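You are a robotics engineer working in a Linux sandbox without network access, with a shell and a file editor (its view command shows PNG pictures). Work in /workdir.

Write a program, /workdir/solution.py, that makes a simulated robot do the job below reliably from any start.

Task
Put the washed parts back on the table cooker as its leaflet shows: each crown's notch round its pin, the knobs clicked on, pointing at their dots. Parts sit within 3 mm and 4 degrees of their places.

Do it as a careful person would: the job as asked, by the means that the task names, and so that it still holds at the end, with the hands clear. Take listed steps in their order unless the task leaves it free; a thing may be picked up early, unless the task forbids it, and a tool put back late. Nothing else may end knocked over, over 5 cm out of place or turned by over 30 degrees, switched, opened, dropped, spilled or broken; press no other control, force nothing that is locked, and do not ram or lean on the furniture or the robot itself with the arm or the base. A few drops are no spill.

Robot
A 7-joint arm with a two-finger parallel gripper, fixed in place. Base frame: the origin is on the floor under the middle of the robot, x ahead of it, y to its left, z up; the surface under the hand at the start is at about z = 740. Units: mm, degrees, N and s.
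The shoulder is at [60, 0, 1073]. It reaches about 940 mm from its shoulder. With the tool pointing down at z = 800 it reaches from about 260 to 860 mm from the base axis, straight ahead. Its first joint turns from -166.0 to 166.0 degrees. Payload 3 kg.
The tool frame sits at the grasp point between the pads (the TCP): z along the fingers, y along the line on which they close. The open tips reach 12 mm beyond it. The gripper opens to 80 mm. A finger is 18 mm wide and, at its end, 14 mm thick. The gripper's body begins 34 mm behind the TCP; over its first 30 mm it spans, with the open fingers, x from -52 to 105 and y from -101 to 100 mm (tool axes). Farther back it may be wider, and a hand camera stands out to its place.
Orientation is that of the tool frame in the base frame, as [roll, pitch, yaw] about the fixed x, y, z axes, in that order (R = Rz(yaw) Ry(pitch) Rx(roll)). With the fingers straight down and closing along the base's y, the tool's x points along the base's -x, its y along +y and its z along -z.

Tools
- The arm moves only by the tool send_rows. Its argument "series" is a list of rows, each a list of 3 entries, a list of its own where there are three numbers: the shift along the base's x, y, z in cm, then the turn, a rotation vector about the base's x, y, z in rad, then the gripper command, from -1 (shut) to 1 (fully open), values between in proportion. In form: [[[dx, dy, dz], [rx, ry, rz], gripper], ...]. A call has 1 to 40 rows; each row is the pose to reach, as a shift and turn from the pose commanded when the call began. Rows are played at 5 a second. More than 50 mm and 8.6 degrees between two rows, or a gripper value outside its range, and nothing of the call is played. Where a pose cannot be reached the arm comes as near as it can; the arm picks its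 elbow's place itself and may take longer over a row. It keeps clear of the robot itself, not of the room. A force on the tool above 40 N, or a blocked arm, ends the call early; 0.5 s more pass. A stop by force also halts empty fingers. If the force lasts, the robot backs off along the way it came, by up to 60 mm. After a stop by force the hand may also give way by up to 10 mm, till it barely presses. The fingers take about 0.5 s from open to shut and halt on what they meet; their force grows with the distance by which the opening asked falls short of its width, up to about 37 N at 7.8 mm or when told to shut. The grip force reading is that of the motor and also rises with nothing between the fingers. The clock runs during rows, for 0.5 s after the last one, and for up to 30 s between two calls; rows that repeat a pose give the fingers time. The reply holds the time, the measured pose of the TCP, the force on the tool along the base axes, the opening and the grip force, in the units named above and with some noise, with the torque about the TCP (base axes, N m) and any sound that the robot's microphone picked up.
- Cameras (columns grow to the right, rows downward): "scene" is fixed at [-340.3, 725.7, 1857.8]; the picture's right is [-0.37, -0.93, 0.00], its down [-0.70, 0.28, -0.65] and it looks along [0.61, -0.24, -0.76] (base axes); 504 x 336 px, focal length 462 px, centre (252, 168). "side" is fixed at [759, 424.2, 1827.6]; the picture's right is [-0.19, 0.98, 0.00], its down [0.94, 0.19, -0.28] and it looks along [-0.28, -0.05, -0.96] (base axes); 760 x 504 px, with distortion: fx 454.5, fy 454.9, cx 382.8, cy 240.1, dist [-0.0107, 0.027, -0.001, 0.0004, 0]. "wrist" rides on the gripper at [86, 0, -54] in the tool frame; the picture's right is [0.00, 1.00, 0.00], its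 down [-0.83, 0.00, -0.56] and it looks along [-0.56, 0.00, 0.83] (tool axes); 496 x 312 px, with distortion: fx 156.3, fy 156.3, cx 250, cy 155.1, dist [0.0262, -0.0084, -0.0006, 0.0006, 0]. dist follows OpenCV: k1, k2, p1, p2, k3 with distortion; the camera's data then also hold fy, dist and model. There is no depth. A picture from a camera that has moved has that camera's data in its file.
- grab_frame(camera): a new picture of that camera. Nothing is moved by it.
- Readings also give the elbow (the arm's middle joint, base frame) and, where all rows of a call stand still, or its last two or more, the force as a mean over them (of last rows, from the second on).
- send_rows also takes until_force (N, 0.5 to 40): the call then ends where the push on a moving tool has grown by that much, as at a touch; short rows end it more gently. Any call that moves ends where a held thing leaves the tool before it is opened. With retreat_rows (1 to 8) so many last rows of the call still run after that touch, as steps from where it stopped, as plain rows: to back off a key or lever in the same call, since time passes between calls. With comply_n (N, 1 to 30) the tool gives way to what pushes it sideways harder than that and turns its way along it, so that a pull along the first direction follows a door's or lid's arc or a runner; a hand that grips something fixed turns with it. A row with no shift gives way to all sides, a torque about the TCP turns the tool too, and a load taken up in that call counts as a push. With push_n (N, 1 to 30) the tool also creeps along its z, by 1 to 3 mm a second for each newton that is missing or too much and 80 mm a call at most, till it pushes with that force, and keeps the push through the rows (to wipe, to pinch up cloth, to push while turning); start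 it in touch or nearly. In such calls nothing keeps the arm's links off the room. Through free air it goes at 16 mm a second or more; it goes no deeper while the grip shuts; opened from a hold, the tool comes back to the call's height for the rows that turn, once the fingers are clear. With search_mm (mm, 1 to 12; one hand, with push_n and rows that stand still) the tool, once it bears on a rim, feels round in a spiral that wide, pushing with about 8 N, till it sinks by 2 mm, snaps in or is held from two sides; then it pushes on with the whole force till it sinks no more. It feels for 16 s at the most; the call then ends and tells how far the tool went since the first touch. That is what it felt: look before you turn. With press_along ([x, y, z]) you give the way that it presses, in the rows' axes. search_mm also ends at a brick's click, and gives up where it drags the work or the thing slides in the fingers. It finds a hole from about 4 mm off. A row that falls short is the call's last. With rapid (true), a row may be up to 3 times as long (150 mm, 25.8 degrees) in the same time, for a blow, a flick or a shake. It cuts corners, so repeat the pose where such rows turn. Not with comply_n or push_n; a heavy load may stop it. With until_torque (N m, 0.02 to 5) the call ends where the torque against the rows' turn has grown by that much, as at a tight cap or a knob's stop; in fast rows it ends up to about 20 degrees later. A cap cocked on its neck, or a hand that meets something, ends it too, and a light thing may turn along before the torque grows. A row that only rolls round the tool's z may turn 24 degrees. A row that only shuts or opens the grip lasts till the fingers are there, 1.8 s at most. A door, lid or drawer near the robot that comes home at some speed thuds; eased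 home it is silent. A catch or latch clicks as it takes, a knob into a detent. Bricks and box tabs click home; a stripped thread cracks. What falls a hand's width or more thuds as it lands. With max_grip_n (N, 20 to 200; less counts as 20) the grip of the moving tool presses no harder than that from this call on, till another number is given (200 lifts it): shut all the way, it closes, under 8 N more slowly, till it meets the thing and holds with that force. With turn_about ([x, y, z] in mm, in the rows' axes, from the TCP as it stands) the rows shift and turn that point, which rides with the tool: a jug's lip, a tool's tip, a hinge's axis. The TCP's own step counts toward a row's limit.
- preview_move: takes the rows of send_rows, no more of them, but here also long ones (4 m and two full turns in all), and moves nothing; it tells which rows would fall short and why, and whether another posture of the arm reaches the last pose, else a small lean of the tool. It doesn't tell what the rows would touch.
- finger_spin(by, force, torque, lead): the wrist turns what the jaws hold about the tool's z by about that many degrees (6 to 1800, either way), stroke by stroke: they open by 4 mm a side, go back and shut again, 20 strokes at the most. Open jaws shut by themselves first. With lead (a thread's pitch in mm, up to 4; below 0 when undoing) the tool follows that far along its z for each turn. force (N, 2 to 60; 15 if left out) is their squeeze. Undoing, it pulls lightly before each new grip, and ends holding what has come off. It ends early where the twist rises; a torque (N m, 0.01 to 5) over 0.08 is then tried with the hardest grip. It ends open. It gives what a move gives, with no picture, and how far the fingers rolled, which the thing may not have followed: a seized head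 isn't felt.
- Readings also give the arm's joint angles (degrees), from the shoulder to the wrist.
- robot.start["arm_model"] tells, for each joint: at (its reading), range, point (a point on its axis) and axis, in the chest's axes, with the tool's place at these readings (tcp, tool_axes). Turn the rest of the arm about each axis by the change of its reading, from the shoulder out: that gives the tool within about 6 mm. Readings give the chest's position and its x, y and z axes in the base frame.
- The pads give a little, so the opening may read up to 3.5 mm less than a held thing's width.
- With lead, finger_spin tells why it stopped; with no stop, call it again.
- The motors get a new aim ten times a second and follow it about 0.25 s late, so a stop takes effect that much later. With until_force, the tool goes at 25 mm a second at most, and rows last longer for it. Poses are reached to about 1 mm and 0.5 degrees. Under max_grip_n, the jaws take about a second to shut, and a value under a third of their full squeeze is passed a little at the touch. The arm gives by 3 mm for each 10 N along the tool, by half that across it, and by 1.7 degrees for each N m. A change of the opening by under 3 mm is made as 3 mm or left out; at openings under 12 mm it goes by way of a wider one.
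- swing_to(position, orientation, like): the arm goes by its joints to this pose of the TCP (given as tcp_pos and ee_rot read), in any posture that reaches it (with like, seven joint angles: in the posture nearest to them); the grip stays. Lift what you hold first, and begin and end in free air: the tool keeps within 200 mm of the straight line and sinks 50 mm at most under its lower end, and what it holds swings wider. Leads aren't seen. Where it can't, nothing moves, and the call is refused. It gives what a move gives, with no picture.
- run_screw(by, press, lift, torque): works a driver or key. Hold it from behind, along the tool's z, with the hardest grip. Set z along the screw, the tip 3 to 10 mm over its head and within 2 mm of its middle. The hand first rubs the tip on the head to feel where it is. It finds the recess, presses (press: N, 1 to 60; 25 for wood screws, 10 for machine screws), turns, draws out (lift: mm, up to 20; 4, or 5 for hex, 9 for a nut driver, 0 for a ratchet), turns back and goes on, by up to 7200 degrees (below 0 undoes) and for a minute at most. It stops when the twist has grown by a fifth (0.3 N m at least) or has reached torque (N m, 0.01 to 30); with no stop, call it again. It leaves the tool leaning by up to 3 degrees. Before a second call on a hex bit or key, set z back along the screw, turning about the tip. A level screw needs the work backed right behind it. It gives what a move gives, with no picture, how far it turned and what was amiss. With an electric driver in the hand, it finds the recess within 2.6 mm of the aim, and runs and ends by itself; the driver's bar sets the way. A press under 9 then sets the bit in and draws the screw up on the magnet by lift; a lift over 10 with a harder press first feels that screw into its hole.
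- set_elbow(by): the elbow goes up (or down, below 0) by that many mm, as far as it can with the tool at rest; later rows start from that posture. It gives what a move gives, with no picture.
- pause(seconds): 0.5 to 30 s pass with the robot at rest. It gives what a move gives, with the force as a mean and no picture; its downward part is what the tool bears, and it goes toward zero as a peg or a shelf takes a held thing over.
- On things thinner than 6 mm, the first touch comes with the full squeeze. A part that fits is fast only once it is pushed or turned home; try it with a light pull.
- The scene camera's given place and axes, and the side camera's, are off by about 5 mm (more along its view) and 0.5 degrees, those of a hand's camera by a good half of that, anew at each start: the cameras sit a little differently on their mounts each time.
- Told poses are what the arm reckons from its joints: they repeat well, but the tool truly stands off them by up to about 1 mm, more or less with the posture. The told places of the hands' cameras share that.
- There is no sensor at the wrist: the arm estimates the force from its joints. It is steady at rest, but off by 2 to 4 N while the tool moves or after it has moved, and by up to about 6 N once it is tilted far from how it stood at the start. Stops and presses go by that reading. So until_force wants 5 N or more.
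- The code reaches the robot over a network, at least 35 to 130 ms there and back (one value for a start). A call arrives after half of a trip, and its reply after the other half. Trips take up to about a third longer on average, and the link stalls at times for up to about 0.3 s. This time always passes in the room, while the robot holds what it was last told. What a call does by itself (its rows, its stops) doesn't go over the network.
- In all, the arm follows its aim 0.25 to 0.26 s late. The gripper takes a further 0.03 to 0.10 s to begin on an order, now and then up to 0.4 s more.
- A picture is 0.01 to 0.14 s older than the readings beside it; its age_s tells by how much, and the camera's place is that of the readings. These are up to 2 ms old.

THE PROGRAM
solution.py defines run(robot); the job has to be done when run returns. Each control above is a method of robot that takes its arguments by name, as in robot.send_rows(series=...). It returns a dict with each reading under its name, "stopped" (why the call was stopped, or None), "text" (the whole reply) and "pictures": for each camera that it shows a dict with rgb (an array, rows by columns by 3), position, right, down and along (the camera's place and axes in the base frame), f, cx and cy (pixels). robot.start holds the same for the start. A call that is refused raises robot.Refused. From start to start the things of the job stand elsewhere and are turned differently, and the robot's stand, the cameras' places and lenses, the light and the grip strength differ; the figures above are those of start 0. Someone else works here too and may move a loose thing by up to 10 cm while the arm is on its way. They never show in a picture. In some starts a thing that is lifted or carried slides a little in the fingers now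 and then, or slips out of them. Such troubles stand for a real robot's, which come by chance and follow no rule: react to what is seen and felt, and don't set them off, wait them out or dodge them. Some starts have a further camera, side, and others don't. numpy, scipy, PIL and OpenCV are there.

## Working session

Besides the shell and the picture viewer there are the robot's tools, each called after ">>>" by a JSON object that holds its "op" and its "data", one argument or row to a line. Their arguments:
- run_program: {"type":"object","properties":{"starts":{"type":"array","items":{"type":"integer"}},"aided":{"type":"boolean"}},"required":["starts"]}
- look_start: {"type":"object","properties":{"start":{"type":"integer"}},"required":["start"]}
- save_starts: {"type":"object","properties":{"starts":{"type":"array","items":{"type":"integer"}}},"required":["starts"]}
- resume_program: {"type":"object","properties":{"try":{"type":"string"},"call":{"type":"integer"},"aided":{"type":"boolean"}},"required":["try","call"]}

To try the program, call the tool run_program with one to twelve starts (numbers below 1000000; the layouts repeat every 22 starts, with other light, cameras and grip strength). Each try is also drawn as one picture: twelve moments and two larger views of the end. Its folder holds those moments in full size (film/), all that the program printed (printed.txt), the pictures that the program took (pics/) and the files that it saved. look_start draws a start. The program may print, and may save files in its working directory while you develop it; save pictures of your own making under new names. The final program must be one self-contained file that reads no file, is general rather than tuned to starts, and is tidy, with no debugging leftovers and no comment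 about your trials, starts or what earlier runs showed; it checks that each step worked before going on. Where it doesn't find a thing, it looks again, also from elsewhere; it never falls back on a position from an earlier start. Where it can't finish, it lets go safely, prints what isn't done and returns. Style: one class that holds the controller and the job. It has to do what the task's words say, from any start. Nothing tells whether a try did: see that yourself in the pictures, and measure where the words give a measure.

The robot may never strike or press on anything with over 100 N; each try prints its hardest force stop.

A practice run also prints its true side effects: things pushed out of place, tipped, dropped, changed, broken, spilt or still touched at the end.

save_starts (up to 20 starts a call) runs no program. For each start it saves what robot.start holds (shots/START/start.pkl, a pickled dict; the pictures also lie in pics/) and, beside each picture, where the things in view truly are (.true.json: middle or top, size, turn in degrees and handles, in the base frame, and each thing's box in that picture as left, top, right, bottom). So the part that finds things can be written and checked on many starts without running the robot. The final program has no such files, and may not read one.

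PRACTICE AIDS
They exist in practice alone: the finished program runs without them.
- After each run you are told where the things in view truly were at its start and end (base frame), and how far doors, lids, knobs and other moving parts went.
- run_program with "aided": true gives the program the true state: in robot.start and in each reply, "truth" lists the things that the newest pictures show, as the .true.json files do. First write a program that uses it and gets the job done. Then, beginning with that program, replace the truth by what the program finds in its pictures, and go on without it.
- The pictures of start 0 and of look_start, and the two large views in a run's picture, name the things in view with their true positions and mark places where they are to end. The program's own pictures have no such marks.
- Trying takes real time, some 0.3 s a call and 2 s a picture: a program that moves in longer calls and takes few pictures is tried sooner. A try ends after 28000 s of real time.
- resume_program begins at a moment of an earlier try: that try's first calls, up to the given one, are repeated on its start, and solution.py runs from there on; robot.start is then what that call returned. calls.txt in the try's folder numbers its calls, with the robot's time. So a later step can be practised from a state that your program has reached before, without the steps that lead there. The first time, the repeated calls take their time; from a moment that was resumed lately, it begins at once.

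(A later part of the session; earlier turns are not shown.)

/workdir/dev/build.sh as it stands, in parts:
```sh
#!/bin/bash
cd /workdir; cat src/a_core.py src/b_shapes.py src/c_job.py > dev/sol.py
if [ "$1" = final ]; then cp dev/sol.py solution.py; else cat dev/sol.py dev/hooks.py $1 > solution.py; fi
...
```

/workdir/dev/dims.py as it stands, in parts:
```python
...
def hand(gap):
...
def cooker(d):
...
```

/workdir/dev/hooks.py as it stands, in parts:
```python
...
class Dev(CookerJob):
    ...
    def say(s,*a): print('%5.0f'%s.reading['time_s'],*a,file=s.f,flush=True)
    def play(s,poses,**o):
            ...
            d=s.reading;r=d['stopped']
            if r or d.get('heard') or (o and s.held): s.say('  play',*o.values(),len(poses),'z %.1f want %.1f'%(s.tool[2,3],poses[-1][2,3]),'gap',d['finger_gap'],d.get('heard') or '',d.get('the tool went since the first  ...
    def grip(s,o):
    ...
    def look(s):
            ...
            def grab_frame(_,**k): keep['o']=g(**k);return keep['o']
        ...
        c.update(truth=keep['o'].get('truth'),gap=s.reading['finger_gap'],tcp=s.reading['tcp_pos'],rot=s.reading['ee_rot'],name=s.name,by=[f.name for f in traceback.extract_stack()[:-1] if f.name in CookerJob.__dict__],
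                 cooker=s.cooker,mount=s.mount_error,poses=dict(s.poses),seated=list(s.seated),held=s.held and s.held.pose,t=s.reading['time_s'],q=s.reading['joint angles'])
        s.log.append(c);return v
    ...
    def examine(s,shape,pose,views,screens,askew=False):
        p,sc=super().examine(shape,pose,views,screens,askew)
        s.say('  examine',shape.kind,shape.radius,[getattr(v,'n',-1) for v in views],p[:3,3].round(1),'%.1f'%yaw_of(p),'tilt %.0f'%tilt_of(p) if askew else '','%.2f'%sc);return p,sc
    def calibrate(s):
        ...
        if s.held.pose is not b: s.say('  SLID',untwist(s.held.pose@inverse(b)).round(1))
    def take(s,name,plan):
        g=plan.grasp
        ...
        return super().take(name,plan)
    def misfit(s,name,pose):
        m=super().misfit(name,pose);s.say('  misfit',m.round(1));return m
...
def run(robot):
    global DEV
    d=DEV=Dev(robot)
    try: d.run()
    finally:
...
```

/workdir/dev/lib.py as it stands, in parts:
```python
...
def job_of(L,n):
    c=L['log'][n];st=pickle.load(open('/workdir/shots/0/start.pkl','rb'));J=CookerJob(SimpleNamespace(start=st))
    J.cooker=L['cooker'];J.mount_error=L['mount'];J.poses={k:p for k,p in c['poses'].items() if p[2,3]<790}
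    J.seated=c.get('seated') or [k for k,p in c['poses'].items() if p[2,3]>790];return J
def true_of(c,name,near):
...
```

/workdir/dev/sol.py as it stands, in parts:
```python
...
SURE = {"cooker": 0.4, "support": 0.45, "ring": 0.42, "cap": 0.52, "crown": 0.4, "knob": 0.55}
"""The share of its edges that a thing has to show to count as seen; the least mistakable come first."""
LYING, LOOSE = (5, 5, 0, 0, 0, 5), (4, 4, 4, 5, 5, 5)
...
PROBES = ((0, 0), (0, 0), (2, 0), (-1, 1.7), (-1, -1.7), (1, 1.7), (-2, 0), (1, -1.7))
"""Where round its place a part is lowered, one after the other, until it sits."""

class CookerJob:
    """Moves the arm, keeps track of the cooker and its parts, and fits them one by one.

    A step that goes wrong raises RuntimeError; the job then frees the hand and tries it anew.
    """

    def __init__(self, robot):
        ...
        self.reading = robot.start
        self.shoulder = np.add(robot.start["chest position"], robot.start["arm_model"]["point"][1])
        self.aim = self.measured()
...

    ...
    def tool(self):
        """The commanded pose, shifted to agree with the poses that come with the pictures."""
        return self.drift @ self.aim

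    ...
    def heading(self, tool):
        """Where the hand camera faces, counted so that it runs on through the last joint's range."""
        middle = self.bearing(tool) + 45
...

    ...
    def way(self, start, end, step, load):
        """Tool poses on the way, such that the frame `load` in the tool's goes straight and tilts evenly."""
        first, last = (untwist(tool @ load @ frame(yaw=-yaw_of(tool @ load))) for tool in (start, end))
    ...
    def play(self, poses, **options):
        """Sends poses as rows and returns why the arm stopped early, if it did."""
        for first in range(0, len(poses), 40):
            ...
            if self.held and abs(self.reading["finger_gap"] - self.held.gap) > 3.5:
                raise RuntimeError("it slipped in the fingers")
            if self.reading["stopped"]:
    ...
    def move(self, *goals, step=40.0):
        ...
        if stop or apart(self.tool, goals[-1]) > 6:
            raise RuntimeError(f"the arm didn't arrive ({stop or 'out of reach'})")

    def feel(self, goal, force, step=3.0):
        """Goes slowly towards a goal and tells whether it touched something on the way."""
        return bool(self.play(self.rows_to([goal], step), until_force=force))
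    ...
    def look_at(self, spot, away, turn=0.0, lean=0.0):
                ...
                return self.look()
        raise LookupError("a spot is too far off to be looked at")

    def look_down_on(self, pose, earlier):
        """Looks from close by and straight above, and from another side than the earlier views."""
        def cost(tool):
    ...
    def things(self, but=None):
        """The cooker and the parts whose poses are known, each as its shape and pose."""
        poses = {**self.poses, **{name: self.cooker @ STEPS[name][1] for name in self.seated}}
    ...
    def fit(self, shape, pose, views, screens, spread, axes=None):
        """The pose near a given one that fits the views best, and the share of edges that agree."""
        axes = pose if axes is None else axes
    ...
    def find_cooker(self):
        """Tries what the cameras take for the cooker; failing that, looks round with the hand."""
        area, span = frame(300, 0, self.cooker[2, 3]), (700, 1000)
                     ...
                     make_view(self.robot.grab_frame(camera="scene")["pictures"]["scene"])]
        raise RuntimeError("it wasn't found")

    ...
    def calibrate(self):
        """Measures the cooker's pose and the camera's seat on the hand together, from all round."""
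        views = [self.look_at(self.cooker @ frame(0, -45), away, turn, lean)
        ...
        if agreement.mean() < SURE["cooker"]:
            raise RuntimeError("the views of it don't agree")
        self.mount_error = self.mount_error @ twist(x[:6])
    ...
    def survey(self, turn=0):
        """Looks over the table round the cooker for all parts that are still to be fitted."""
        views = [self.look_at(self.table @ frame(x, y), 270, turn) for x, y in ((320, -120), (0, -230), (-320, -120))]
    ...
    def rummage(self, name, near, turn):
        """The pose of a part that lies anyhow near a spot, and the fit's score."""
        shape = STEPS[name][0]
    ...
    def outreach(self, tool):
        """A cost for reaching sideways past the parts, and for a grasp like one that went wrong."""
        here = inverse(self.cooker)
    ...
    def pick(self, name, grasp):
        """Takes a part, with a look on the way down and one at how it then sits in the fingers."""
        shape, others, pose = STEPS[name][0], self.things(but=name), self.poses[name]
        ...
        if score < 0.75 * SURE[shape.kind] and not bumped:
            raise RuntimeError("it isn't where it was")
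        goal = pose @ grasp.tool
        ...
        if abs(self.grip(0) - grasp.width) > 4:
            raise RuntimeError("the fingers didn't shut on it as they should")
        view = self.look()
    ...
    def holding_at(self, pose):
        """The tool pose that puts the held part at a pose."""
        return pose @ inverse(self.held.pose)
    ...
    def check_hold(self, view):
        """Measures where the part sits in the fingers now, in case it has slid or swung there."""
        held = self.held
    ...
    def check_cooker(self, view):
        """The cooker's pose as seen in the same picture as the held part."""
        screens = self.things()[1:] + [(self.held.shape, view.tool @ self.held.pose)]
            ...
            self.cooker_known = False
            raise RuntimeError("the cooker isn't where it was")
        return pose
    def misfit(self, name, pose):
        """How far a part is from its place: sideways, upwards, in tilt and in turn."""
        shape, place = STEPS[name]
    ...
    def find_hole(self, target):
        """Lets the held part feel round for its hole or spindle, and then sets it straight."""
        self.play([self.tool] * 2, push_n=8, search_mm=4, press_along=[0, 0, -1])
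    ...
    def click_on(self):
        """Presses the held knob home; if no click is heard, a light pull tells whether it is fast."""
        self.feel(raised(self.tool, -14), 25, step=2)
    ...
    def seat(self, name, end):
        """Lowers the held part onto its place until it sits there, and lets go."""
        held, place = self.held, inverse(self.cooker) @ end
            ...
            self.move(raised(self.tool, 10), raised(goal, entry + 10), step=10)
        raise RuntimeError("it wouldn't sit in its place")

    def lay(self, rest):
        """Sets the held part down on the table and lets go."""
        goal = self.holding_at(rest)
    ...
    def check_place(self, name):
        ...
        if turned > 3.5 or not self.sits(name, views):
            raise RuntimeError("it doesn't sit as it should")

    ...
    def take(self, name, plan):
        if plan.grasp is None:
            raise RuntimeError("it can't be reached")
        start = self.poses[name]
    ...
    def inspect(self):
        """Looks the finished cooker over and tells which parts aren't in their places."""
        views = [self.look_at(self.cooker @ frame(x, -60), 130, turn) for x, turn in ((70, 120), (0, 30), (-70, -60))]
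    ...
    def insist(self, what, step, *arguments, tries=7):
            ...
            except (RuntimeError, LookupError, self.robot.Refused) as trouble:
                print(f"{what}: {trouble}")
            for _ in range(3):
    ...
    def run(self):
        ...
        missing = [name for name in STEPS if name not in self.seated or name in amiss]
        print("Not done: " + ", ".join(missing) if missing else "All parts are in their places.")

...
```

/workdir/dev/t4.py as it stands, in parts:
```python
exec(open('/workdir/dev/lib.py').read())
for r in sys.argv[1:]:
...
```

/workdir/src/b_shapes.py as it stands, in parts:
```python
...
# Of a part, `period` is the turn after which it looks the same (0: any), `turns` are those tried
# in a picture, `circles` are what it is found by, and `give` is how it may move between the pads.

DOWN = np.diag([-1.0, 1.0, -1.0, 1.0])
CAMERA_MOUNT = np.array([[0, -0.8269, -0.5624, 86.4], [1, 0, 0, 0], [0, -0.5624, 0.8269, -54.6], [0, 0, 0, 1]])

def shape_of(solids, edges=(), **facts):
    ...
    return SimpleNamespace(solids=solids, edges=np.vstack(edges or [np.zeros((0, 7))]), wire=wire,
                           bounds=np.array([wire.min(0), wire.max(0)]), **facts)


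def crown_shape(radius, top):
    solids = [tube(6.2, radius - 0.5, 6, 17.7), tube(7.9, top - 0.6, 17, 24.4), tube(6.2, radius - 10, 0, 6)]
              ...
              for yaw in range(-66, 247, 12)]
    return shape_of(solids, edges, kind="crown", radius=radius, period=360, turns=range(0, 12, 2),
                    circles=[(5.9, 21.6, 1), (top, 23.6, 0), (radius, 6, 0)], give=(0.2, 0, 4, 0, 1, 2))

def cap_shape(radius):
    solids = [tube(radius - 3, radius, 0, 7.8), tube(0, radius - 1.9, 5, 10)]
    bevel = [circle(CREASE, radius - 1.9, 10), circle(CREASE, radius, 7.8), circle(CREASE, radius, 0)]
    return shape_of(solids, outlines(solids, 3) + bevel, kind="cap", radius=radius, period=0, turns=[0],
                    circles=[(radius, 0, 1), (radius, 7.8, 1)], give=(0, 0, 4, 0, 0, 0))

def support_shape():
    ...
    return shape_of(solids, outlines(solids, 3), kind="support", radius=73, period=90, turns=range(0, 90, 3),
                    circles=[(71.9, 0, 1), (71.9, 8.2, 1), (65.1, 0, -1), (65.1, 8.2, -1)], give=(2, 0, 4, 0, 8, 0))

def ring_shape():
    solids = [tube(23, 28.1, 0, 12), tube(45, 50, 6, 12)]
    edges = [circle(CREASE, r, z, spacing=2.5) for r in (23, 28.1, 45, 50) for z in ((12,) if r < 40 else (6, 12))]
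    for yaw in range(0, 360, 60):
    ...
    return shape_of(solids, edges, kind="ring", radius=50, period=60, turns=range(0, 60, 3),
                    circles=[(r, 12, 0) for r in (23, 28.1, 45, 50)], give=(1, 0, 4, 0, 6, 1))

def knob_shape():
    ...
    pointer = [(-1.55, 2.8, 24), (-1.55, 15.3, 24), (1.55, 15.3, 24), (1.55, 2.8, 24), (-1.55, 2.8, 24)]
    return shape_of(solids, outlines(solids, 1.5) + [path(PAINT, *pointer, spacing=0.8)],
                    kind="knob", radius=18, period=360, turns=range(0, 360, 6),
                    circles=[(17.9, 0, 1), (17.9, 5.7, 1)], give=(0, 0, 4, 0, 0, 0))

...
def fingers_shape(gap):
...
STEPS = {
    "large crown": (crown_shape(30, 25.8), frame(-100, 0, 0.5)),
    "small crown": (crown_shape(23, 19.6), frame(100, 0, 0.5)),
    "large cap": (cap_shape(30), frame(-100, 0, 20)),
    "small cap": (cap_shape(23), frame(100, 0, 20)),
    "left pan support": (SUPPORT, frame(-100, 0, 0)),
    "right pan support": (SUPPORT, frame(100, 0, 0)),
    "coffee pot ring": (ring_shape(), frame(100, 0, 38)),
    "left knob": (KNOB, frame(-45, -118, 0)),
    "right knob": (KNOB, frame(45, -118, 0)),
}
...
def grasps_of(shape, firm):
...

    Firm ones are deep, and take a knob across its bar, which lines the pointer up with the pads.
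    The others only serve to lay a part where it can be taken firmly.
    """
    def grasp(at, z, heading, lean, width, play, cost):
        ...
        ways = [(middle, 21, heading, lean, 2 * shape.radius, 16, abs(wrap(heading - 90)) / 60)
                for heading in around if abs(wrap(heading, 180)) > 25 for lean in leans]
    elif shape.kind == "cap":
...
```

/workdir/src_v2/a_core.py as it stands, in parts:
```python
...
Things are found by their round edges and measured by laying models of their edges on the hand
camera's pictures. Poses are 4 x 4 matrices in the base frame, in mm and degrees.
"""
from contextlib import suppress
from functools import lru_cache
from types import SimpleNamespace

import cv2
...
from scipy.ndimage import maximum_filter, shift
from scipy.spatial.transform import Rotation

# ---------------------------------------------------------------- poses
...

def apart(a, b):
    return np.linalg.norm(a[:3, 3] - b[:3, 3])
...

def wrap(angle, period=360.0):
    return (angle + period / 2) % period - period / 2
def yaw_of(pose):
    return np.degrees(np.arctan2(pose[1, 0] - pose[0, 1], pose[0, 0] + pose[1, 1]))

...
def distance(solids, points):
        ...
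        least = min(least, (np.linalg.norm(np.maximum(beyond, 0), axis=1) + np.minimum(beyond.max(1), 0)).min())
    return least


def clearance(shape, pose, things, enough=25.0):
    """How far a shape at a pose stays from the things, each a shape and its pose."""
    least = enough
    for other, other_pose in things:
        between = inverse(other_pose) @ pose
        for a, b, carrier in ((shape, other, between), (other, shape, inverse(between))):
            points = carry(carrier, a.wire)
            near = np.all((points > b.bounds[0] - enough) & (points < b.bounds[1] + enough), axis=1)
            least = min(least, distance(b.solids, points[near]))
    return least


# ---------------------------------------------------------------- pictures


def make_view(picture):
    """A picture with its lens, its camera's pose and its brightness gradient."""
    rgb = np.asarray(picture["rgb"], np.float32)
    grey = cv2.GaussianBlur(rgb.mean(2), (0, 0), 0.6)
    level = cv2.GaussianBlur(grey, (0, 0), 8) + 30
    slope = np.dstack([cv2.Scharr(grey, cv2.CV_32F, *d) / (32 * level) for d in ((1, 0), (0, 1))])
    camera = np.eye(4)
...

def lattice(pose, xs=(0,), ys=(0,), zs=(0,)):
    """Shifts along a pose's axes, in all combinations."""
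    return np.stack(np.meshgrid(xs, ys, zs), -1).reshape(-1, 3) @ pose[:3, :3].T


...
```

```bash
cd /workdir; python3 - <<'E'
def edit(p,*pairs):
    s=open(p).read()
    for a,b in pairs:
        assert s.count(a)==1,a
        s=s.replace(a,b)
    open(p,'w').write(s)
edit('src/a_core.py',
('from scipy.spatial.transform import Rotation\n','from scipy.spatial import ConvexHull\nfrom scipy.spatial.transform import Rotation\n'),
('''def apart(a, b):''','''def withdrawn(tool, by):
    """A tool pose moved as nearly upwards as the plane of its pads allows."""
    return frame(*by * unit((0, 0, 1) - tool[2, 1] * tool[:3, 1])) @ tool


def apart(a, b):'''),
('''def wrap(angle''','''def dot(a, b):
    return (a * b).sum(-1, keepdims=True)


def wrap(angle'''),
('np.arctan2(pose[1, 0] - pose[0, 1], pose[0, 0] + pose[1, 1])','np.arctan2(pose[..., 1, 0] - pose[..., 0, 1], pose[..., 0, 0] + pose[..., 1, 1])'),
('''    return least


# ---------------------------------------------------------------- pictures
''','''    return least


def lowest(shape, poses):
    return (poses[..., 2, :3] @ shape.hull.T).min(-1) + poses[..., 2, 3]


def middle_of(shape, pose):
    return frame(*carry(pose, shape.bounds.mean(0)))


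def spun(shape, pose, **angles):
    """A pose turned about the shape's middle, round the base frame's axes."""
    middle = middle_of(shape, pose)
    return middle @ frame(**angles) @ inverse(middle) @ pose


def set_down(shape, attitude):
    """The pose in which a shape, turned to an attitude, stands on the origin."""
    return frame(*-middle_of(shape, attitude)[:2, 3], -lowest(shape, attitude)) @ attitude


# ---------------------------------------------------------------- pictures
'''),
('''def lattice(pose, xs=(0,), ys=(0,), zs=(0,)):
    """Shifts along a pose's axes, in all combinations."""
    return np.stack(np.meshgrid(xs, ys, zs), -1).reshape(-1, 3) @ pose[:3, :3].T
''','''def lattice(xs=(0,), ys=(0,), zs=(0,)):
    return np.stack(np.meshgrid(xs, ys, zs), -1).reshape(-1, 3)
'''))
edit('src/b_shapes.py',
('''# in a picture, `circles` are what it is found by, and `give` is how it may move between the pads.
''','''# in a picture, `circles` are what it is found by, and `give` is how it may move between the pads.
# `rests` are the attitudes that it can lie in. If it has to be turned over, it is held by its `rim`
# (radius, from and to what height) and let go at the tilts in `stages`; from the first it falls upright.
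'''),
('''CAMERA_MOUNT =''','''UPRIGHT, ON_EDGE, OVERTURNED = (frame(pitch=tilt) for tilt in (0, 90, 180))
CAMERA_MOUNT ='''),
('''                           bounds=np.array([wire.min(0), wire.max(0)]), **facts)''','''                           hull=wire[ConvexHull(wire).vertices], bounds=np.array([wire.min(0), wire.max(0)]), **facts)'''),
('def crown_shape(radius, top):','def crown_shape(radius, top, facets):'),
('''    return shape_of(solids, edges, kind="crown", radius=radius, period=360, turns=range(0, 12, 2),
                    circles=[(5.9, 21.6, 1), (top, 23.6, 0), (radius, 6, 0)], give=(0.2, 0, 4, 0, 1, 2))''',
'''    return shape_of(solids, edges, kind="crown", radius=radius, facets=facets, period=360, turns=range(0, 12, 2),
                    circles=[(5.9, 21.6, 1), (top, 23.6, 0), (radius, 6, 0)], give=(0.2, 0, 4, 0, 1, 2),
                    rests=[UPRIGHT, ON_EDGE, OVERTURNED], rim=(radius, 6, 17.7), stages=(25, 92, 180))'''),
('''    bevel = [circle(CREASE, radius - 1.9, 10), circle(CREASE, radius, 7.8), circle(CREASE, radius, 0)]
    return shape_of(solids, outlines(solids, 3) + bevel, kind="cap", radius=radius, period=0, turns=[0],
                    circles=[(radius, 0, 1), (radius, 7.8, 1)], give=(0, 0, 4, 0, 0, 0))''',
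'''    creases = [circle(CREASE, radius - inset, z) for inset, z in ((1.9, 10), (0, 7.8), (0, 0), (3, 0))]
    return shape_of(solids, outlines(solids, 3) + creases, kind="cap", radius=radius, period=0, turns=[0],
                    circles=[(radius, 0, 1), (radius, 7.8, 1)], give=(0, 0, 4, 0, 0, 0),
                    rests=[UPRIGHT, ON_EDGE, OVERTURNED], rim=(radius, 0, 7.8), stages=(45, 90, 180))'''),
('''(65.1, 8.2, -1)], give=(2, 0, 4, 0, 8, 0))''','''(65.1, 8.2, -1)], give=(2, 0, 4, 0, 8, 0),
                    rests=[UPRIGHT], stages=())'''),
('''for z in ((12,) if r < 40 else (6, 12))]''','''for z in (0 if r < 40 else 6, 12)]'''),
('''for r in (23, 28.1, 45, 50)], give=(1, 0, 4, 0, 6, 1))''','''for r in (23, 28.1, 45, 50)], give=(1, 0, 4, 0, 6, 1),
                    rests=[UPRIGHT, OVERTURNED], rim=(28.1, 0, 6), stages=(74, 180))'''),
('''    return shape_of(solids, outlines(solids, 1.5) + [path(PAINT, *pointer, spacing=0.8)],
                    kind="knob", radius=18, period=360, turns=range(0, 360, 6),
                    circles=[(17.9, 0, 1), (17.9, 5.7, 1)], give=(0, 0, 4, 0, 0, 0))''',
'''    marks = [path(PAINT, *pointer, spacing=0.8), circle(CREASE, 3.2, 0, spacing=1)]
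    return shape_of(solids, outlines(solids, 1.5) + marks, kind="knob", radius=18, period=360, turns=range(0, 360, 6),
                    circles=[(17.9, 0, 1), (17.9, 5.7, 1)], give=(0, 0, 4, 0, 0, 0),
                    rests=[UPRIGHT, frame(roll=95), frame(pitch=125), OVERTURNED], rim=(18, 0, 5.7), stages=(45, 120, 180))'''),
('crown_shape(30, 25.8)','crown_shape(30, 25.8, 14)'),('crown_shape(23, 19.6)','crown_shape(23, 19.6, 12)'),
('''                for heading in around if abs(wrap(heading, 180)) > 25 for lean in leans]''',
'''                for heading in np.arange(0, 360, 360 / shape.facets) if abs(wrap(heading, 180)) > 25 for lean in leans]'''),
('''    Firm ones are deep, and take a knob across its bar, which lines the pointer up with the pads.
    The others only serve to lay a part where it can be taken firmly.
''','''    Firm ones are deep, and take a knob across its bar, which lines the pointer up with the pads.
    The others only serve to lay a part where it can be taken firmly. A crown is taken by its flats.
'''))
open('src/b_shapes.py','a').write('''

def turning_grasps(shape):
    """Ways to hold a part by its rim from any side, with the fingers closing along its y."""
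    radius, low, high = shape.rim
    contact, grasps = lattice(zs=np.arange(low + 0.25, high, 0.5)), []
    for x, back, side, angle in product((-5, 0, 5), (4, 7, 10, 13), (0, 180), range(0, 360, 5)):
        tool = frame(z=(low + high) / 2, pitch=angle) @ frame(x, 0, back, side) @ DOWN
        across, _, along = carry(inverse(tool), contact).T
        on_pad = 0.5 * np.sum((np.abs(across) < 7.5) & (along < 10.5))
        if on_pad >= 3.5 and clearance(fingers_shape(round(2 * radius) + 16), tool, [(shape, UPRIGHT)], 2) > 0.8:
            cost = (abs(x) + back) / 5 + max(7 - on_pad, 0)
            grasps.append(SimpleNamespace(tool=tool, width=2 * radius, opening=2 * radius + 16, cost=cost))
    return grasps
''')
edit('src/a_core.py',('from functools import lru_cache\n','from functools import lru_cache\nfrom itertools import product\n'))
E
cat > src/c_job.py <<'E'


# ---------------------------------------------------------------- the job

TABLE = 740.0
SURE = {"cooker": 0.4, "support": 0.45, "ring": 0.42, "cap": 0.52, "crown": 0.4, "knob": 0.55}
"""The share of its edges that a thing has to show to count as seen; the least mistakable come first."""
LYING, LOOSE = (5, 5, 0, 0, 0, 5), (4, 4, 4, 5, 5, 5)
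"""How far a fit may shift and turn a thing that lies on a level top, and one that may lie askew."""
LEVEL_BONUS = 0.08
"""How much better a part has to fit askew than level to be taken as askew."""
EASY = 14
"""The cost up to which a plan is taken as it is."""
NO_PLAN = SimpleNamespace(cost=45, grasp=None)
"""What any plan has to beat."""
PROBES = ((0, 0), (0, 0), (2, 0), (-1, 1.7), (-1, -1.7), (1, 1.7), (-2, 0), (1, -1.7))
"""Where round its place a part is lowered, one after the other, until it sits."""


class CookerJob:
    """Moves the arm, keeps track of the cooker and its parts, and fits them one by one.

    A step that goes wrong raises one of `self.troubles`; the job then frees the hand and tries it anew.
    """

    def __init__(self, robot):
        self.robot = robot
        self.troubles = (RuntimeError, LookupError, robot.Refused)
        self.reading = robot.start
        self.shoulder = np.add(robot.start["chest position"], robot.start["arm_model"]["point"][1])
        self.aim = self.measured()
        self.drift = np.eye(4)
        self.mount_error = np.eye(4)
        self.opening = 80.0
        self.cooker = frame(z=TABLE + COOKER.height)
        self.cooker_known = False
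        self.poses = {}     # loose parts as last seen
        self.homes = {}     # loose parts as first seen
        self.upset = {}     # where parts are that may not lie upright
        self.seated = []
        self.held = None
        self.mishaps = []   # tool poses of grasps that went wrong

    # ------------------------------------------------------------ moving

    def measured(self):
        return frame(*self.reading["tcp_pos"], *self.reading["ee_rot"][::-1])

    @property
    def tool(self):
        """The commanded pose, shifted to agree with the poses that come with the pictures."""
        return self.drift @ self.aim

    @property
    def table(self):
        return raised(self.cooker, -COOKER.height)

    @property
    def safe_height(self):
        return self.cooker[2, 3] + 85

    def on_table(self, pose):
        return frame(*pose[:2, 3], self.table[2, 3])

    def lies_flat(self, pose):
        return tilt_of(pose) < 0.5 and abs(pose[2, 3] - self.table[2, 3]) < 0.5

    def bearing(self, pose):
        return np.degrees(np.arctan2(pose[..., 1, 3] - self.shoulder[1], pose[..., 0, 3] - self.shoulder[0]))

    def heading(self, tool):
        """Where the hand camera faces, counted so that it runs on through the last joint's range."""
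        middle = self.bearing(tool) + 45
        return middle + wrap(yaw_of(tool @ DOWN) - middle)

    def strain(self, tools):
        """A cost that rises near full stretch, a straight wrist and the last joint's stops, with the elbow up."""
        along = tools[..., :3, 2]
        back = tools[..., :3, 3] - 207 * along - self.shoulder
        forearm = unit(back * (1, 1, 0))
        for _ in range(3):
            across = unit(forearm - dot(forearm, along) * along)
            wrist = back - 88 * across
            stretch, out = np.sqrt(dot(wrist, wrist)), unit(wrist * (1, 1, 0))
            under_elbow = np.arccos(np.minimum((stretch + 47600 / stretch) / 785.6, 1)) + 0.211
            tool_slope = np.arctan2(along[..., 2:], dot(along, out))
            bend = np.arcsin(wrist[..., 2:] / stretch) - under_elbow - tool_slope
            slope = tool_slope + np.maximum(bend, 0.2)
            forearm = np.cos(slope) * out + np.sin(slope) * (0, 0, 1)
        wound = np.degrees(np.arctan2(-dot(across, tools[..., :3, 1]), -dot(across, tools[..., :3, 0])))
        cost = 0
        for value, easy, scale, most in ((stretch, 665, 18, 708), (-np.degrees(bend), -10, 5, 20),
                                         (np.abs(wrap(wound - 45)), 120, 20, 152)):
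            cost = cost + np.where(value > most, np.inf, (np.maximum(value - easy, 0) / scale) ** 2)
        return cost[..., 0]

    def way(self, start, end, step, load=DOWN):
        """Tool poses on the way, such that the frame `load` in the tool's goes straight and tilts evenly."""
        first, last = (untwist(tool @ load @ frame(yaw=-yaw_of(tool @ load))) for tool in (start, end))
        yaw, turn = yaw_of(start @ load), self.heading(end) - self.heading(start)
        turn += wrap(yaw_of(end @ load) - yaw - turn)
        angle = abs(turn) + np.linalg.norm((last - first)[3:])
        length = np.linalg.norm((last - first)[:3]) + np.radians(angle) * np.linalg.norm(load[:3, 3])
        shares = np.linspace(0, 1, int(max(length / step, angle / 8)) + 2)[1:]
        return np.array([twist(first + (last - first) * s) @ frame(yaw=yaw + turn * s) @ inverse(load) for s in shares])

    def play(self, poses, **options):
        """Sends poses as rows and returns why the arm stopped early, if it did."""
        for first in range(0, len(poses), 40):
            start, rows = self.tool, []
            for pose in poses[first:first + 40]:
                turn = Rotation.from_matrix(pose[:3, :3] @ start[:3, :3].T).as_rotvec()
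                rows.append([((pose - start)[:3, 3] / 10).tolist(), turn.tolist(), self.opening / 40 - 1])
            self.reading = self.robot.send_rows(series=rows, **options)
            self.aim = inverse(self.drift) @ pose
            error = untwist(inverse(self.aim) @ self.measured())
            astray = self.reading["stopped"] or np.abs(error).max() > 2.5
            self.aim = self.measured() if astray else self.aim @ twist(0.25 * error)
            if self.held and abs(self.reading["finger_gap"] - self.held.gap) > 3.5:
                raise RuntimeError("it slipped in the fingers")
            if astray:
                break
        return self.reading["stopped"]

    def rows_to(self, goals, step):
        poses = [self.tool]
        for goal in goals:
            poses += [*self.way(poses[-1], goal, step, self.held.load if self.held else DOWN), goal]
        return poses[1:]

    def arrived(self, goal, within):
        return np.abs(untwist(inverse(goal) @ self.tool)).max() < within

    def move(self, *goals, step=40.0):
        """Goes through free air from goal to goal, and makes up for a near miss."""
        stop = self.play(self.rows_to(goals, step))
        if not stop and self.arrived(goals[-1], 15) and not self.arrived(goals[-1], 2.5):
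            stop = self.play(self.rows_to(goals[-1:], step))
        if stop or not self.arrived(goals[-1], 5):
            raise RuntimeError(f"the arm didn't arrive ({stop or 'out of reach'})")

    def feel(self, goal, force, step=3.0):
        """Goes slowly towards a goal and tells whether it touched something on the way."""
        return bool(self.play(self.rows_to([goal], step), until_force=force))

    def travel(self, goal):
        """Takes the empty hand up and across, clear of all that stands on the table, to a goal or to above it."""
        way = self.way(self.tool, goal, 100)
        z = self.safe_height + max((way[:, 2, 3] - lowest(HAND, way)).max() - 15, 0)
        self.move(*(at_height(tool, max(tool[2, 3], z)) for tool in (self.tool, goal)))

    def unwind(self):
        """Swings a wrist that has turned over back into the posture of the start, high above the table."""
        joints, start = self.reading["joint angles"], self.robot.start
        if abs(joints[4]) > 90 and joints[5] < 0:
            self.play(self.rows_to([at_height(self.tool, start["tcp_pos"][2])], 40))
            self.reading = self.robot.swing_to(
                position=start["tcp_pos"], orientation=start["ee_rot"], like=start["joint angles"])
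            self.aim = self.measured()

    def grip(self, opening):
        self.opening = float(opening)
        self.play([self.tool] * 2)
        return self.reading["finger_gap"]

    # ------------------------------------------------------------ seeing

    def look(self):
        view = make_view(self.robot.grab_frame(camera="wrist")["pictures"]["wrist"])
        view.tool = view.camera @ inverse(CAMERA_MOUNT)
        view.camera = view.camera @ self.mount_error
        view.screens = [(fingers_shape(round(self.reading["finger_gap"]) - 1), view.tool), (PALM, view.tool)]
        self.drift = frame(*(view.tool[:3, 3] - self.reading["tcp_pos"]))
        return view

    def look_at(self, spot, away, turn=0.0, lean=0.0):
        """Looks at a spot from `away` mm, leaning further in or out where the arm asks for it."""
        self.opening = 80.0
        for lean in sorted(range(-25, 51, 5), key=lambda other: abs(other - lean)):
            tool = frame(*spot[:3, 3], self.bearing(spot), -lean) @ frame(z=away, yaw=turn) @ DOWN
            tool = at_height(tool, max(tool[2, 3], self.safe_height + max(lean - 25, 0) * 2))
            if self.strain(tool) < 3:
                self.travel(tool)
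                return self.look()
        raise LookupError("a spot is too far off to be looked at")

    def look_down_on(self, pose, earlier):
        """Looks from close by and straight above, and from another side than the earlier views."""
        def cost(tool):
            swing = abs(self.heading(tool) - self.heading(self.tool)) / 150
            same = sum(abs(wrap(self.heading(tool) - self.heading(view.tool))) < 70 for view in earlier)
            return swing + 4 * same + self.strain(tool) + self.outreach(tool) + self.crowding(tool, 80, self.things())

        tool = min((frame(*pose[:3, 3], heading) @ frame(71, 0, 78) @ DOWN for heading in range(0, 360, 20)), key=cost)
        self.travel(tool)
        self.feel(tool, 10, step=5)
        return self.look()

    def things(self, but=None):
        """The cooker and the parts whose poses are known, each as its shape and pose."""
        poses = {**self.poses, **{name: self.cooker @ STEPS[name][1] for name in self.seated}}
        return [(COOKER, self.cooker)] + [(STEPS[name][0], pose) for name, pose in poses.items() if name != but]

    def fit(self, shape, pose, views, screens, spread, axes=None):
        """The pose near a given one that fits the views best, and the share of edges that agree."""
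        axes = frame(*pose[:3, 3]) if axes is None else axes
        offset = inverse(axes) @ pose
        step, agreement = align(shape, views, screens, lambda x: [axes @ twist(x) @ offset] * len(views), spread)
        fewest = 0.4 * sum(len(visible_edges(shape, pose, view, []).points) for view in views)
        return axes @ twist(step) @ offset, agreement.sum() / max(len(agreement), fewest, 30)

    def examine(self, shape, pose, views, screens, askew=False):
        """Fits a part of which only the rough place and attitude are known."""
        for steps in np.array([(-4, -2, 0, 2, 4), (-1.2, -0.6, 0, 0.6, 1.2)]):
            if abs(pose[2, 2]) > 0.65:
                turned = [pose @ frame(yaw=yaw) for yaw in shape.turns]
            else:
                turned = [spun(shape, pose, yaw=yaw) for yaw in range(0, 360, 8)]
            pose = best_match(shape, turned, lattice(steps, steps), views, screens)
            if askew:
                tilted = [spun(shape, pose, pitch=pitch, roll=roll) for pitch in 6 * steps for roll in 6 * steps]
                pose = best_match(shape, tilted, lattice(steps, steps, 1.5 * steps), views, screens)
            pose, score = self.fit(shape, pose, views, screens, LOOSE if askew else LYING)
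        return pose, score

    def has_room(self, name, pose, overlap):
        """Whether a part could be at a pose, as far as the table, the other things and the leaflet go."""
        shape = STEPS[name][0]
        return (min(clearance(shape, pose, self.things(but=name)), lowest(shape, pose) - self.table[2, 3]) > -overlap
                and distance(LEAFLET.solids, (inverse(self.cooker) @ middle_of(shape, pose))[None, :3, 3]) > 0)

    def spot(self, name, views, area, span):
        """The best match for an upright part on a level area, leaving out what is known to be something else."""
        shape, others = STEPS[name][0], self.things(but=name)
        votes = [circle_votes(view, area, span, 2, shape.circles) for view in views]
        found = []
        for cell, x, y in peaks(np.max(votes, axis=0), span, 2, 12):
            pose = area @ frame(x, y)
            if len(found) < 4 and all(apart(pose, other) > 15 for _, other in others) and self.has_room(name, pose, 2.5):
                view = views[np.argmax([each[cell] for each in votes])]
                found.append(self.examine(shape, pose, [view], others))
                if found[-1][1] > SURE[shape.kind] + 0.15:
                    break
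        return max(found, key=lambda match: match[1], default=(None, 0))

    def weigh(self, name, guess, views):
        """The best match for a part near a guess: level in each of its rests, or askew and either way up."""
        shape, others = STEPS[name][0], self.things(but=name)
        middle = middle_of(shape, guess)
        over_cooker = distance(COOKER.solids, (inverse(self.cooker) @ raised(self.on_table(middle), 30))[None, :3, 3]) < 0
        ground = raised(self.on_table(middle), COOKER.height * over_cooker)
        starts = [(ground @ set_down(shape, rest), False) for rest in shape.rests if apart(ground, middle) < 50]
        starts += [(guess, True), (guess @ frame(z=2 * shape.circles[0][1]) @ OVERTURNED, True)][:len(shape.rests)]
        found = []
        for start, askew in starts:
            pose, score = self.examine(shape, start, views, others, askew)
            found.append((pose, (score - LEVEL_BONUS * askew) * self.has_room(name, pose, 4)))
        return max(found, key=lambda match: match[1])

    def spot_anyhow(self, name, views, near, span):
        """The best match for a part that may lie in any attitude, on top of something or leaning on it."""
        shape, area = STEPS[name][0], self.on_table(near)
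        heights = np.r_[0:25:6, COOKER.height + np.arange(0, 50, 6)]
        votes = np.array([sum(circle_votes(view, raised(area, z), span, 3, shape.circles) for view in views)
                          for z in heights])
        guesses = [area @ frame(x, y, heights[votes.argmax(0)[cell]]) for cell, x, y in peaks(votes.max(0), span, 3, 14)]
        found = []
        for guess in [near] * (tilt_of(near) > 60) + guesses:
            if len(found) < 6 and self.has_room(name, guess, 12):
                found.append(self.weigh(name, guess, views))
                if found[-1][1] > SURE[shape.kind] + 0.15:
                    break
        return max(found, key=lambda match: match[1], default=(None, 0))

    def find_cooker(self):
        """Tries what the cameras take for the cooker; failing that, looks round with the hand."""
        area, span = frame(300, 0, self.cooker[2, 3]), (700, 1000)
        views = [make_view(picture) for picture in self.robot.start["pictures"].values()]
        for bearing in (0, 40, -40, 80, -80):
            guesses = [guess for view in views for guess in cooker_guesses(view, area, span, 4)]
            for pose, _ in sorted(guesses, key=lambda guess: -guess[1])[:3]:
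                with suppress(LookupError):
                    if self.confirm_cooker(pose):
                        return self.calibrate()
            views = [self.look_at(frame(yaw=bearing) @ frame(550, 0, TABLE), 330),
                     make_view(self.robot.grab_frame(camera="scene")["pictures"]["scene"])]
        raise RuntimeError("it wasn't found")

    def confirm_cooker(self, guess):
        if not 300 < np.linalg.norm(guess[:2, 3] - self.shoulder[:2]) < 960:
            return False
        view = self.look_at(guess, 240)
        near = cooker_guesses(view, guess, (260, 260), 2)[0][0]
        matches = [self.fit(COOKER, pose, [view], self.fitted_on(pose), (5, 5, 3, 0, 0, 2))
                   for pose in (near, near @ frame(yaw=180), guess)]
        pose, score = max(matches, key=lambda match: match[1])
        if score > SURE["cooker"]:
            self.cooker = at_height(pose, guess[2, 3])
        return score > SURE["cooker"]

    def fitted_on(self, cooker):
        return [(STEPS[name][0], cooker @ STEPS[name][1]) for name in self.seated]

    def calibrate(self):
        """Measures the cooker's pose and the camera's seat on the hand together, from all round."""
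        views = [self.look_at(self.cooker @ frame(0, -45), away, turn, lean)
                 for away, turn, lean in ((130, -85, 0), (110, 0, 25), (170, 85, 0), (120, 165, 0), (100, 0, -15))]

        def poses_for(x):
            return [view.camera @ inverse(view.camera @ twist(x[:6])) @ self.cooker @ twist(x[6:]) for view in views]

        x, agreement = align(COOKER, views, self.fitted_on(self.cooker), poses_for,
                             (4, 4, 4, 1, 1, 1, 5, 5, 1, 0, 0, 2), (8, 6, 4, 3, 2, 1.5, 1.5))
        if agreement.mean() < SURE["cooker"]:
            raise RuntimeError("the views of it don't agree")
        self.mount_error = self.mount_error @ twist(x[:6])
        self.cooker = self.cooker @ twist(x[6:])
        self.cooker_known = True

    def survey(self, turn=0):
        """Looks over the table round the cooker for all parts that are still to be fitted."""
        views = [self.look_at(self.table @ frame(x, y), 270, turn) for x, y in ((320, -120), (0, -230), (-320, -120))]
        self.poses = {}
        for name in sorted(STEPS, key=lambda name: list(SURE).index(STEPS[name][0].kind)):
            if name not in self.seated:
                pose, score = self.spot(name, views, self.table @ frame(0, -30), (560, 360))
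                if score > 0.8 * SURE[STEPS[name][0].kind]:
                    self.poses[name] = pose

    def study_crown(self, shape, pose, screens, views):
        """Adds views from above until a crown's notch is clear; gives its pose and a score."""
        above = []
        for _ in range(3):
            above.append(self.look_down_on(pose, above))
            pose, score = self.examine(shape, pose, above, screens)
            pose, lead = notch_of(shape, pose, above)
            if lead > 0.6:
                break
        views += above
        return pose, (score + 0.1 * min(lead, 1)) * (lead > 0.25)

    def measure(self, name, near, turn):
        """The pose of a part that lies upright on the table near a spot, and the fit's score."""
        shape, others, near = STEPS[name][0], self.things(but=name), self.on_table(near)
        views = [self.look_at(near, 140, turn)]
        pose, score = self.spot(name, views, near, (200, 200))
        if score > 0.8 * SURE[shape.kind]:
            if shape.kind == "crown":
                return self.study_crown(shape, pose, others, [])
            if apart(pose, near) > 30 or score < SURE[shape.kind] + 0.1:
                return self.examine(shape, pose, views + [self.look_at(pose, 120, turn + 60)], others)
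        return pose, score

    def rummage(self, name, near, turn):
        """The pose of a part that lies anyhow near a spot, and the fit's score."""
        shape = STEPS[name][0]
        views = [self.look_at(self.on_table(near), 230, turn + side) for side in (-40, 100)]
        pose, score = self.spot_anyhow(name, views, near, (210, 210))
        if score > 0.5 * SURE[shape.kind]:
            pose, score = self.weigh(name, pose, [self.look_at(pose, 110, turn + side) for side in (130, 45, -40)])
            if shape.kind == "crown" and score > 0.8 * SURE["crown"] and self.lies_flat(pose):
                return self.study_crown(shape, pose, self.things(but=name), [])
        return pose, score

    def leads(self, name):
        """Spots to look for a part at: where it or its like was last seen or lost, what a survey finds, all round."""
        if name in self.poses:
            yield self.poses.pop(name), 0
        for other, spot in list(self.upset.items()):
            if STEPS[other][0] is STEPS[name][0]:
                yield spot, 0
        for turn, x in ((0, 0), (30, -190), (-30, 190)):
            self.survey(turn)
            if name in self.poses:
                yield self.poses.pop(name), turn
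            yield self.cooker @ frame(x, -90), turn

    def locate(self, name):
        """Finds and measures a loose part."""
        for near, turn in self.leads(name):
            for method in (self.rummage, self.measure)[::1 if name in self.upset else -1]:
                with suppress(LookupError):
                    pose, score = method(name, near, turn)
                    if score > SURE[STEPS[name][0].kind]:
                        self.poses[name] = self.upset[name] = pose
                        if self.lies_flat(pose):
                            del self.upset[name]
                            self.homes.setdefault(name, pose)
                        return
        raise RuntimeError("it wasn't found")

    # ------------------------------------------------------------ planning

    def stoop(self, tools):
        """A cost that rises as the hand or the fingertips come near to the table."""
        return sum((np.maximum(self.table[2, 3] + wanted - lowest(shape, tools), 0) / scale) ** 3
                   for shape, wanted, scale in ((HAND, 16, 4.5), (fingers_shape(40), 1.5, 1)))

    def crowding(self, tool, opening, things):
        """A cost that rises as the hand or its open fingers come near to things."""
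        return sum((max(wanted - clearance(shape, tool, things, wanted), 0) / scale) ** 3
                   for shape, wanted, scale in ((HAND, 16, 4.5), (fingers_shape(round(opening)), 7, 2.5)))

    def known_table(self):
        """The corners, in the cooker's frame, of the stretch of table that the cooker and the parts took up."""
        things = [(COOKER, self.cooker)] + [(STEPS[name][0], pose) for name, pose in self.homes.items()]
        points = np.vstack([carry(inverse(self.cooker) @ pose, shape.hull) for shape, pose in things])
        return points.min(0)[:2], points.max(0)[:2]

    def outreach(self, tool):
        """A cost for reaching sideways past the parts, and for a grasp like one that went wrong."""
        (left, _), (right, _) = self.known_table()
        xs = carry(inverse(self.cooker) @ tool, HAND.hull)[:, 0]
        alike = sum(apart(tool, other) < 30 and np.linalg.norm(untwist(inverse(other) @ tool)[3:]) < 25
                    for other in self.mishaps)
        return (max(left - xs.min(), xs.max() - right, 0) / 30) ** 2 + 5 * alike

    def plan(self, name, start, ends, grasps, best=NO_PLAN, extra=0.0):
        """The cheapest grasp that suits a pose of the part and one of the poses it may go to, if it beats `best`."""
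        things = self.things(but=name) + [(LEAFLET, self.cooker)]
        tools = np.array([grasp.tool for grasp in grasps])
        picks, puts = start @ tools, np.array(ends)[:, None] @ tools
        costs = (extra + np.array([grasp.cost for grasp in grasps]) + self.strain(picks) + self.stoop(picks)
                 + self.strain(puts) + self.stoop(puts) + np.abs(self.heading(puts) - self.heading(picks)) / 150)
        at_pick = {}
        for e, g in zip(*np.unravel_index(np.argsort(costs, axis=None)[:np.sum(costs < best.cost)], costs.shape)):
            grasp, pick, put, cost = grasps[g], picks[g], puts[e, g], costs[e, g]
            if cost < best.cost and g not in at_pick:
                at_pick[g] = self.outreach(pick) + self.crowding(pick, grasp.opening, things)
            cost += at_pick.get(g, 0)
            if cost < best.cost:
                cost += self.outreach(put) + self.crowding(put, grasp.opening, things)
            if cost < best.cost:
                load = inverse(grasp.tool) if tilt_of(start) < 60 else DOWN
                cost += self.strain(self.way(*(at_height(tool, self.safe_height) for tool in (pick, put)), 60, load)).max() / 4
            if cost < best.cost:
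                best = SimpleNamespace(cost=cost, grasp=grasp, end=ends[e], load=load)
        return best

    def free_spots(self, name, room):
        """A few free spots on the known stretch of table, those near the part and with `room` round them first."""
        shape, others = STEPS[name][0], self.things(but=name) + [(LEAFLET, self.cooker)]
        low, high = self.known_table()
        rated = []
        for x, y, _ in lattice(*map(np.arange, low + shape.radius, high - shape.radius + 1, (20, 20))):
            spot = self.table @ frame(x, y)
            free = clearance(shape, spot, others, room)
            if free > 10:
                rated.append((apart(spot, self.poses[name]) + 4 * (room - free), spot))
        spots = []
        for _, spot in sorted(rated, key=lambda pair: pair[0]):
            if len(spots) < 12 and all(apart(spot, other) > 35 for other in spots):
                spots.append(spot)
        return spots

    def plan_fitting(self, name, start, best=NO_PLAN):
        shape, place = STEPS[name]
        ends = [self.cooker @ place @ frame(yaw=yaw) for yaw in range(0, 360, shape.period or 45)]
        return self.plan(name, start, ends, grasps_of(shape, firm=True), best)

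    def plan_laying(self, name, best):
        """A plan to lay a part flat on the table, where and turned so that it is easy to fit."""
        shape, easy = STEPS[name][0], SimpleNamespace(cost=0.6 * EASY, grasp=None)
        for spot in self.free_spots(name, 25):
            rests = [spot @ frame(yaw=yaw) for yaw in range(0, shape.period or 1, 30)]
            rests = [rest @ frame(yaw=yaw) for rest in rests if self.plan_fitting(name, rest, easy).grasp
                     for yaw in range(0, 360, shape.period or 45)]
            if rests:
                best = self.plan(name, self.poses[name], rests, grasps_of(shape, firm=False), best)
            if best.cost < EASY:
                break
        return best

    def plan_turning(self, name):
        """A plan to set a part that lies on its side or upside down on the table, as near to upright as can be."""
        shape, start, best = STEPS[name][0], self.poses[name], NO_PLAN
        level = np.degrees(np.arctan2(*np.round(start[2, 1::-1], 2)))
        spots, grasps = self.free_spots(name, 60)[:6], turning_grasps(shape)
        for (stage, tilt), heading in product(enumerate(shape.stages), range(0, 360, 30)):
            axes = frame(yaw=level + heading)
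            turned = [SimpleNamespace(**{**vars(grasp), "tool": axes @ grasp.tool}) for grasp in grasps]
            turned = [grasp for grasp in turned if self.stoop(start @ grasp.tool) < best.cost]
            rest = set_down(shape, frame(pitch=tilt) @ inverse(axes))
            ends = [spot @ frame(yaw=yaw) @ rest for spot in spots for yaw in range(0, 360, 30)]
            extra = 6 * stage + 14 * (tilt > tilt_of(start) - 20) + abs(wrap(heading, 180)) / 45
            if turned and ends:
                best = self.plan(name, start, ends, turned, best, extra)
        return best

    # ------------------------------------------------------------ handling a part

    def pick(self, name, plan):
        """Takes a part, with a look on the way down and one at how it then sits in the fingers."""
        shape, others, start, grasp = STEPS[name][0], self.things(but=name), self.poses[name], plan.grasp
        self.mishaps.append(start @ grasp.tool)
        self.opening = grasp.opening
        above = withdrawn(start @ grasp.tool, 40)
        self.travel(above)
        bumped = self.feel(above, 10, step=5)
        pose, score = self.fit(shape, start, [self.look()], others, LYING)
        if score < 0.75 * SURE[shape.kind] and not bumped:
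            raise RuntimeError("it isn't where it was")
        goal = pose @ grasp.tool
        bumped = bumped or self.feel(withdrawn(goal, 8), 10, step=5) or self.feel(goal, 8, step=2)
        if not self.arrived(goal, 2.5 if bumped else 4):
            raise RuntimeError("the hand didn't get down to it")
        if abs(self.grip(0) - grasp.width) > 4:
            raise RuntimeError("the fingers didn't shut on it as they should")
        view = self.look()
        seen, score = self.fit(shape, pose, [view], others, LYING)
        in_hand = inverse(view.tool) @ (seen if score > 0.75 * SURE[shape.kind] else pose)
        if shape is KNOB:
            in_hand[:3, :3] = grasp.tool[:3, :3].T
        self.mishaps.pop()
        del self.poses[name]
        self.held = SimpleNamespace(name=name, shape=shape, grasp=grasp, pose=in_hand, gap=self.reading["finger_gap"],
                                    load=plan.load, start=pose, way_back=pose if self.lies_flat(start) else plan.end)

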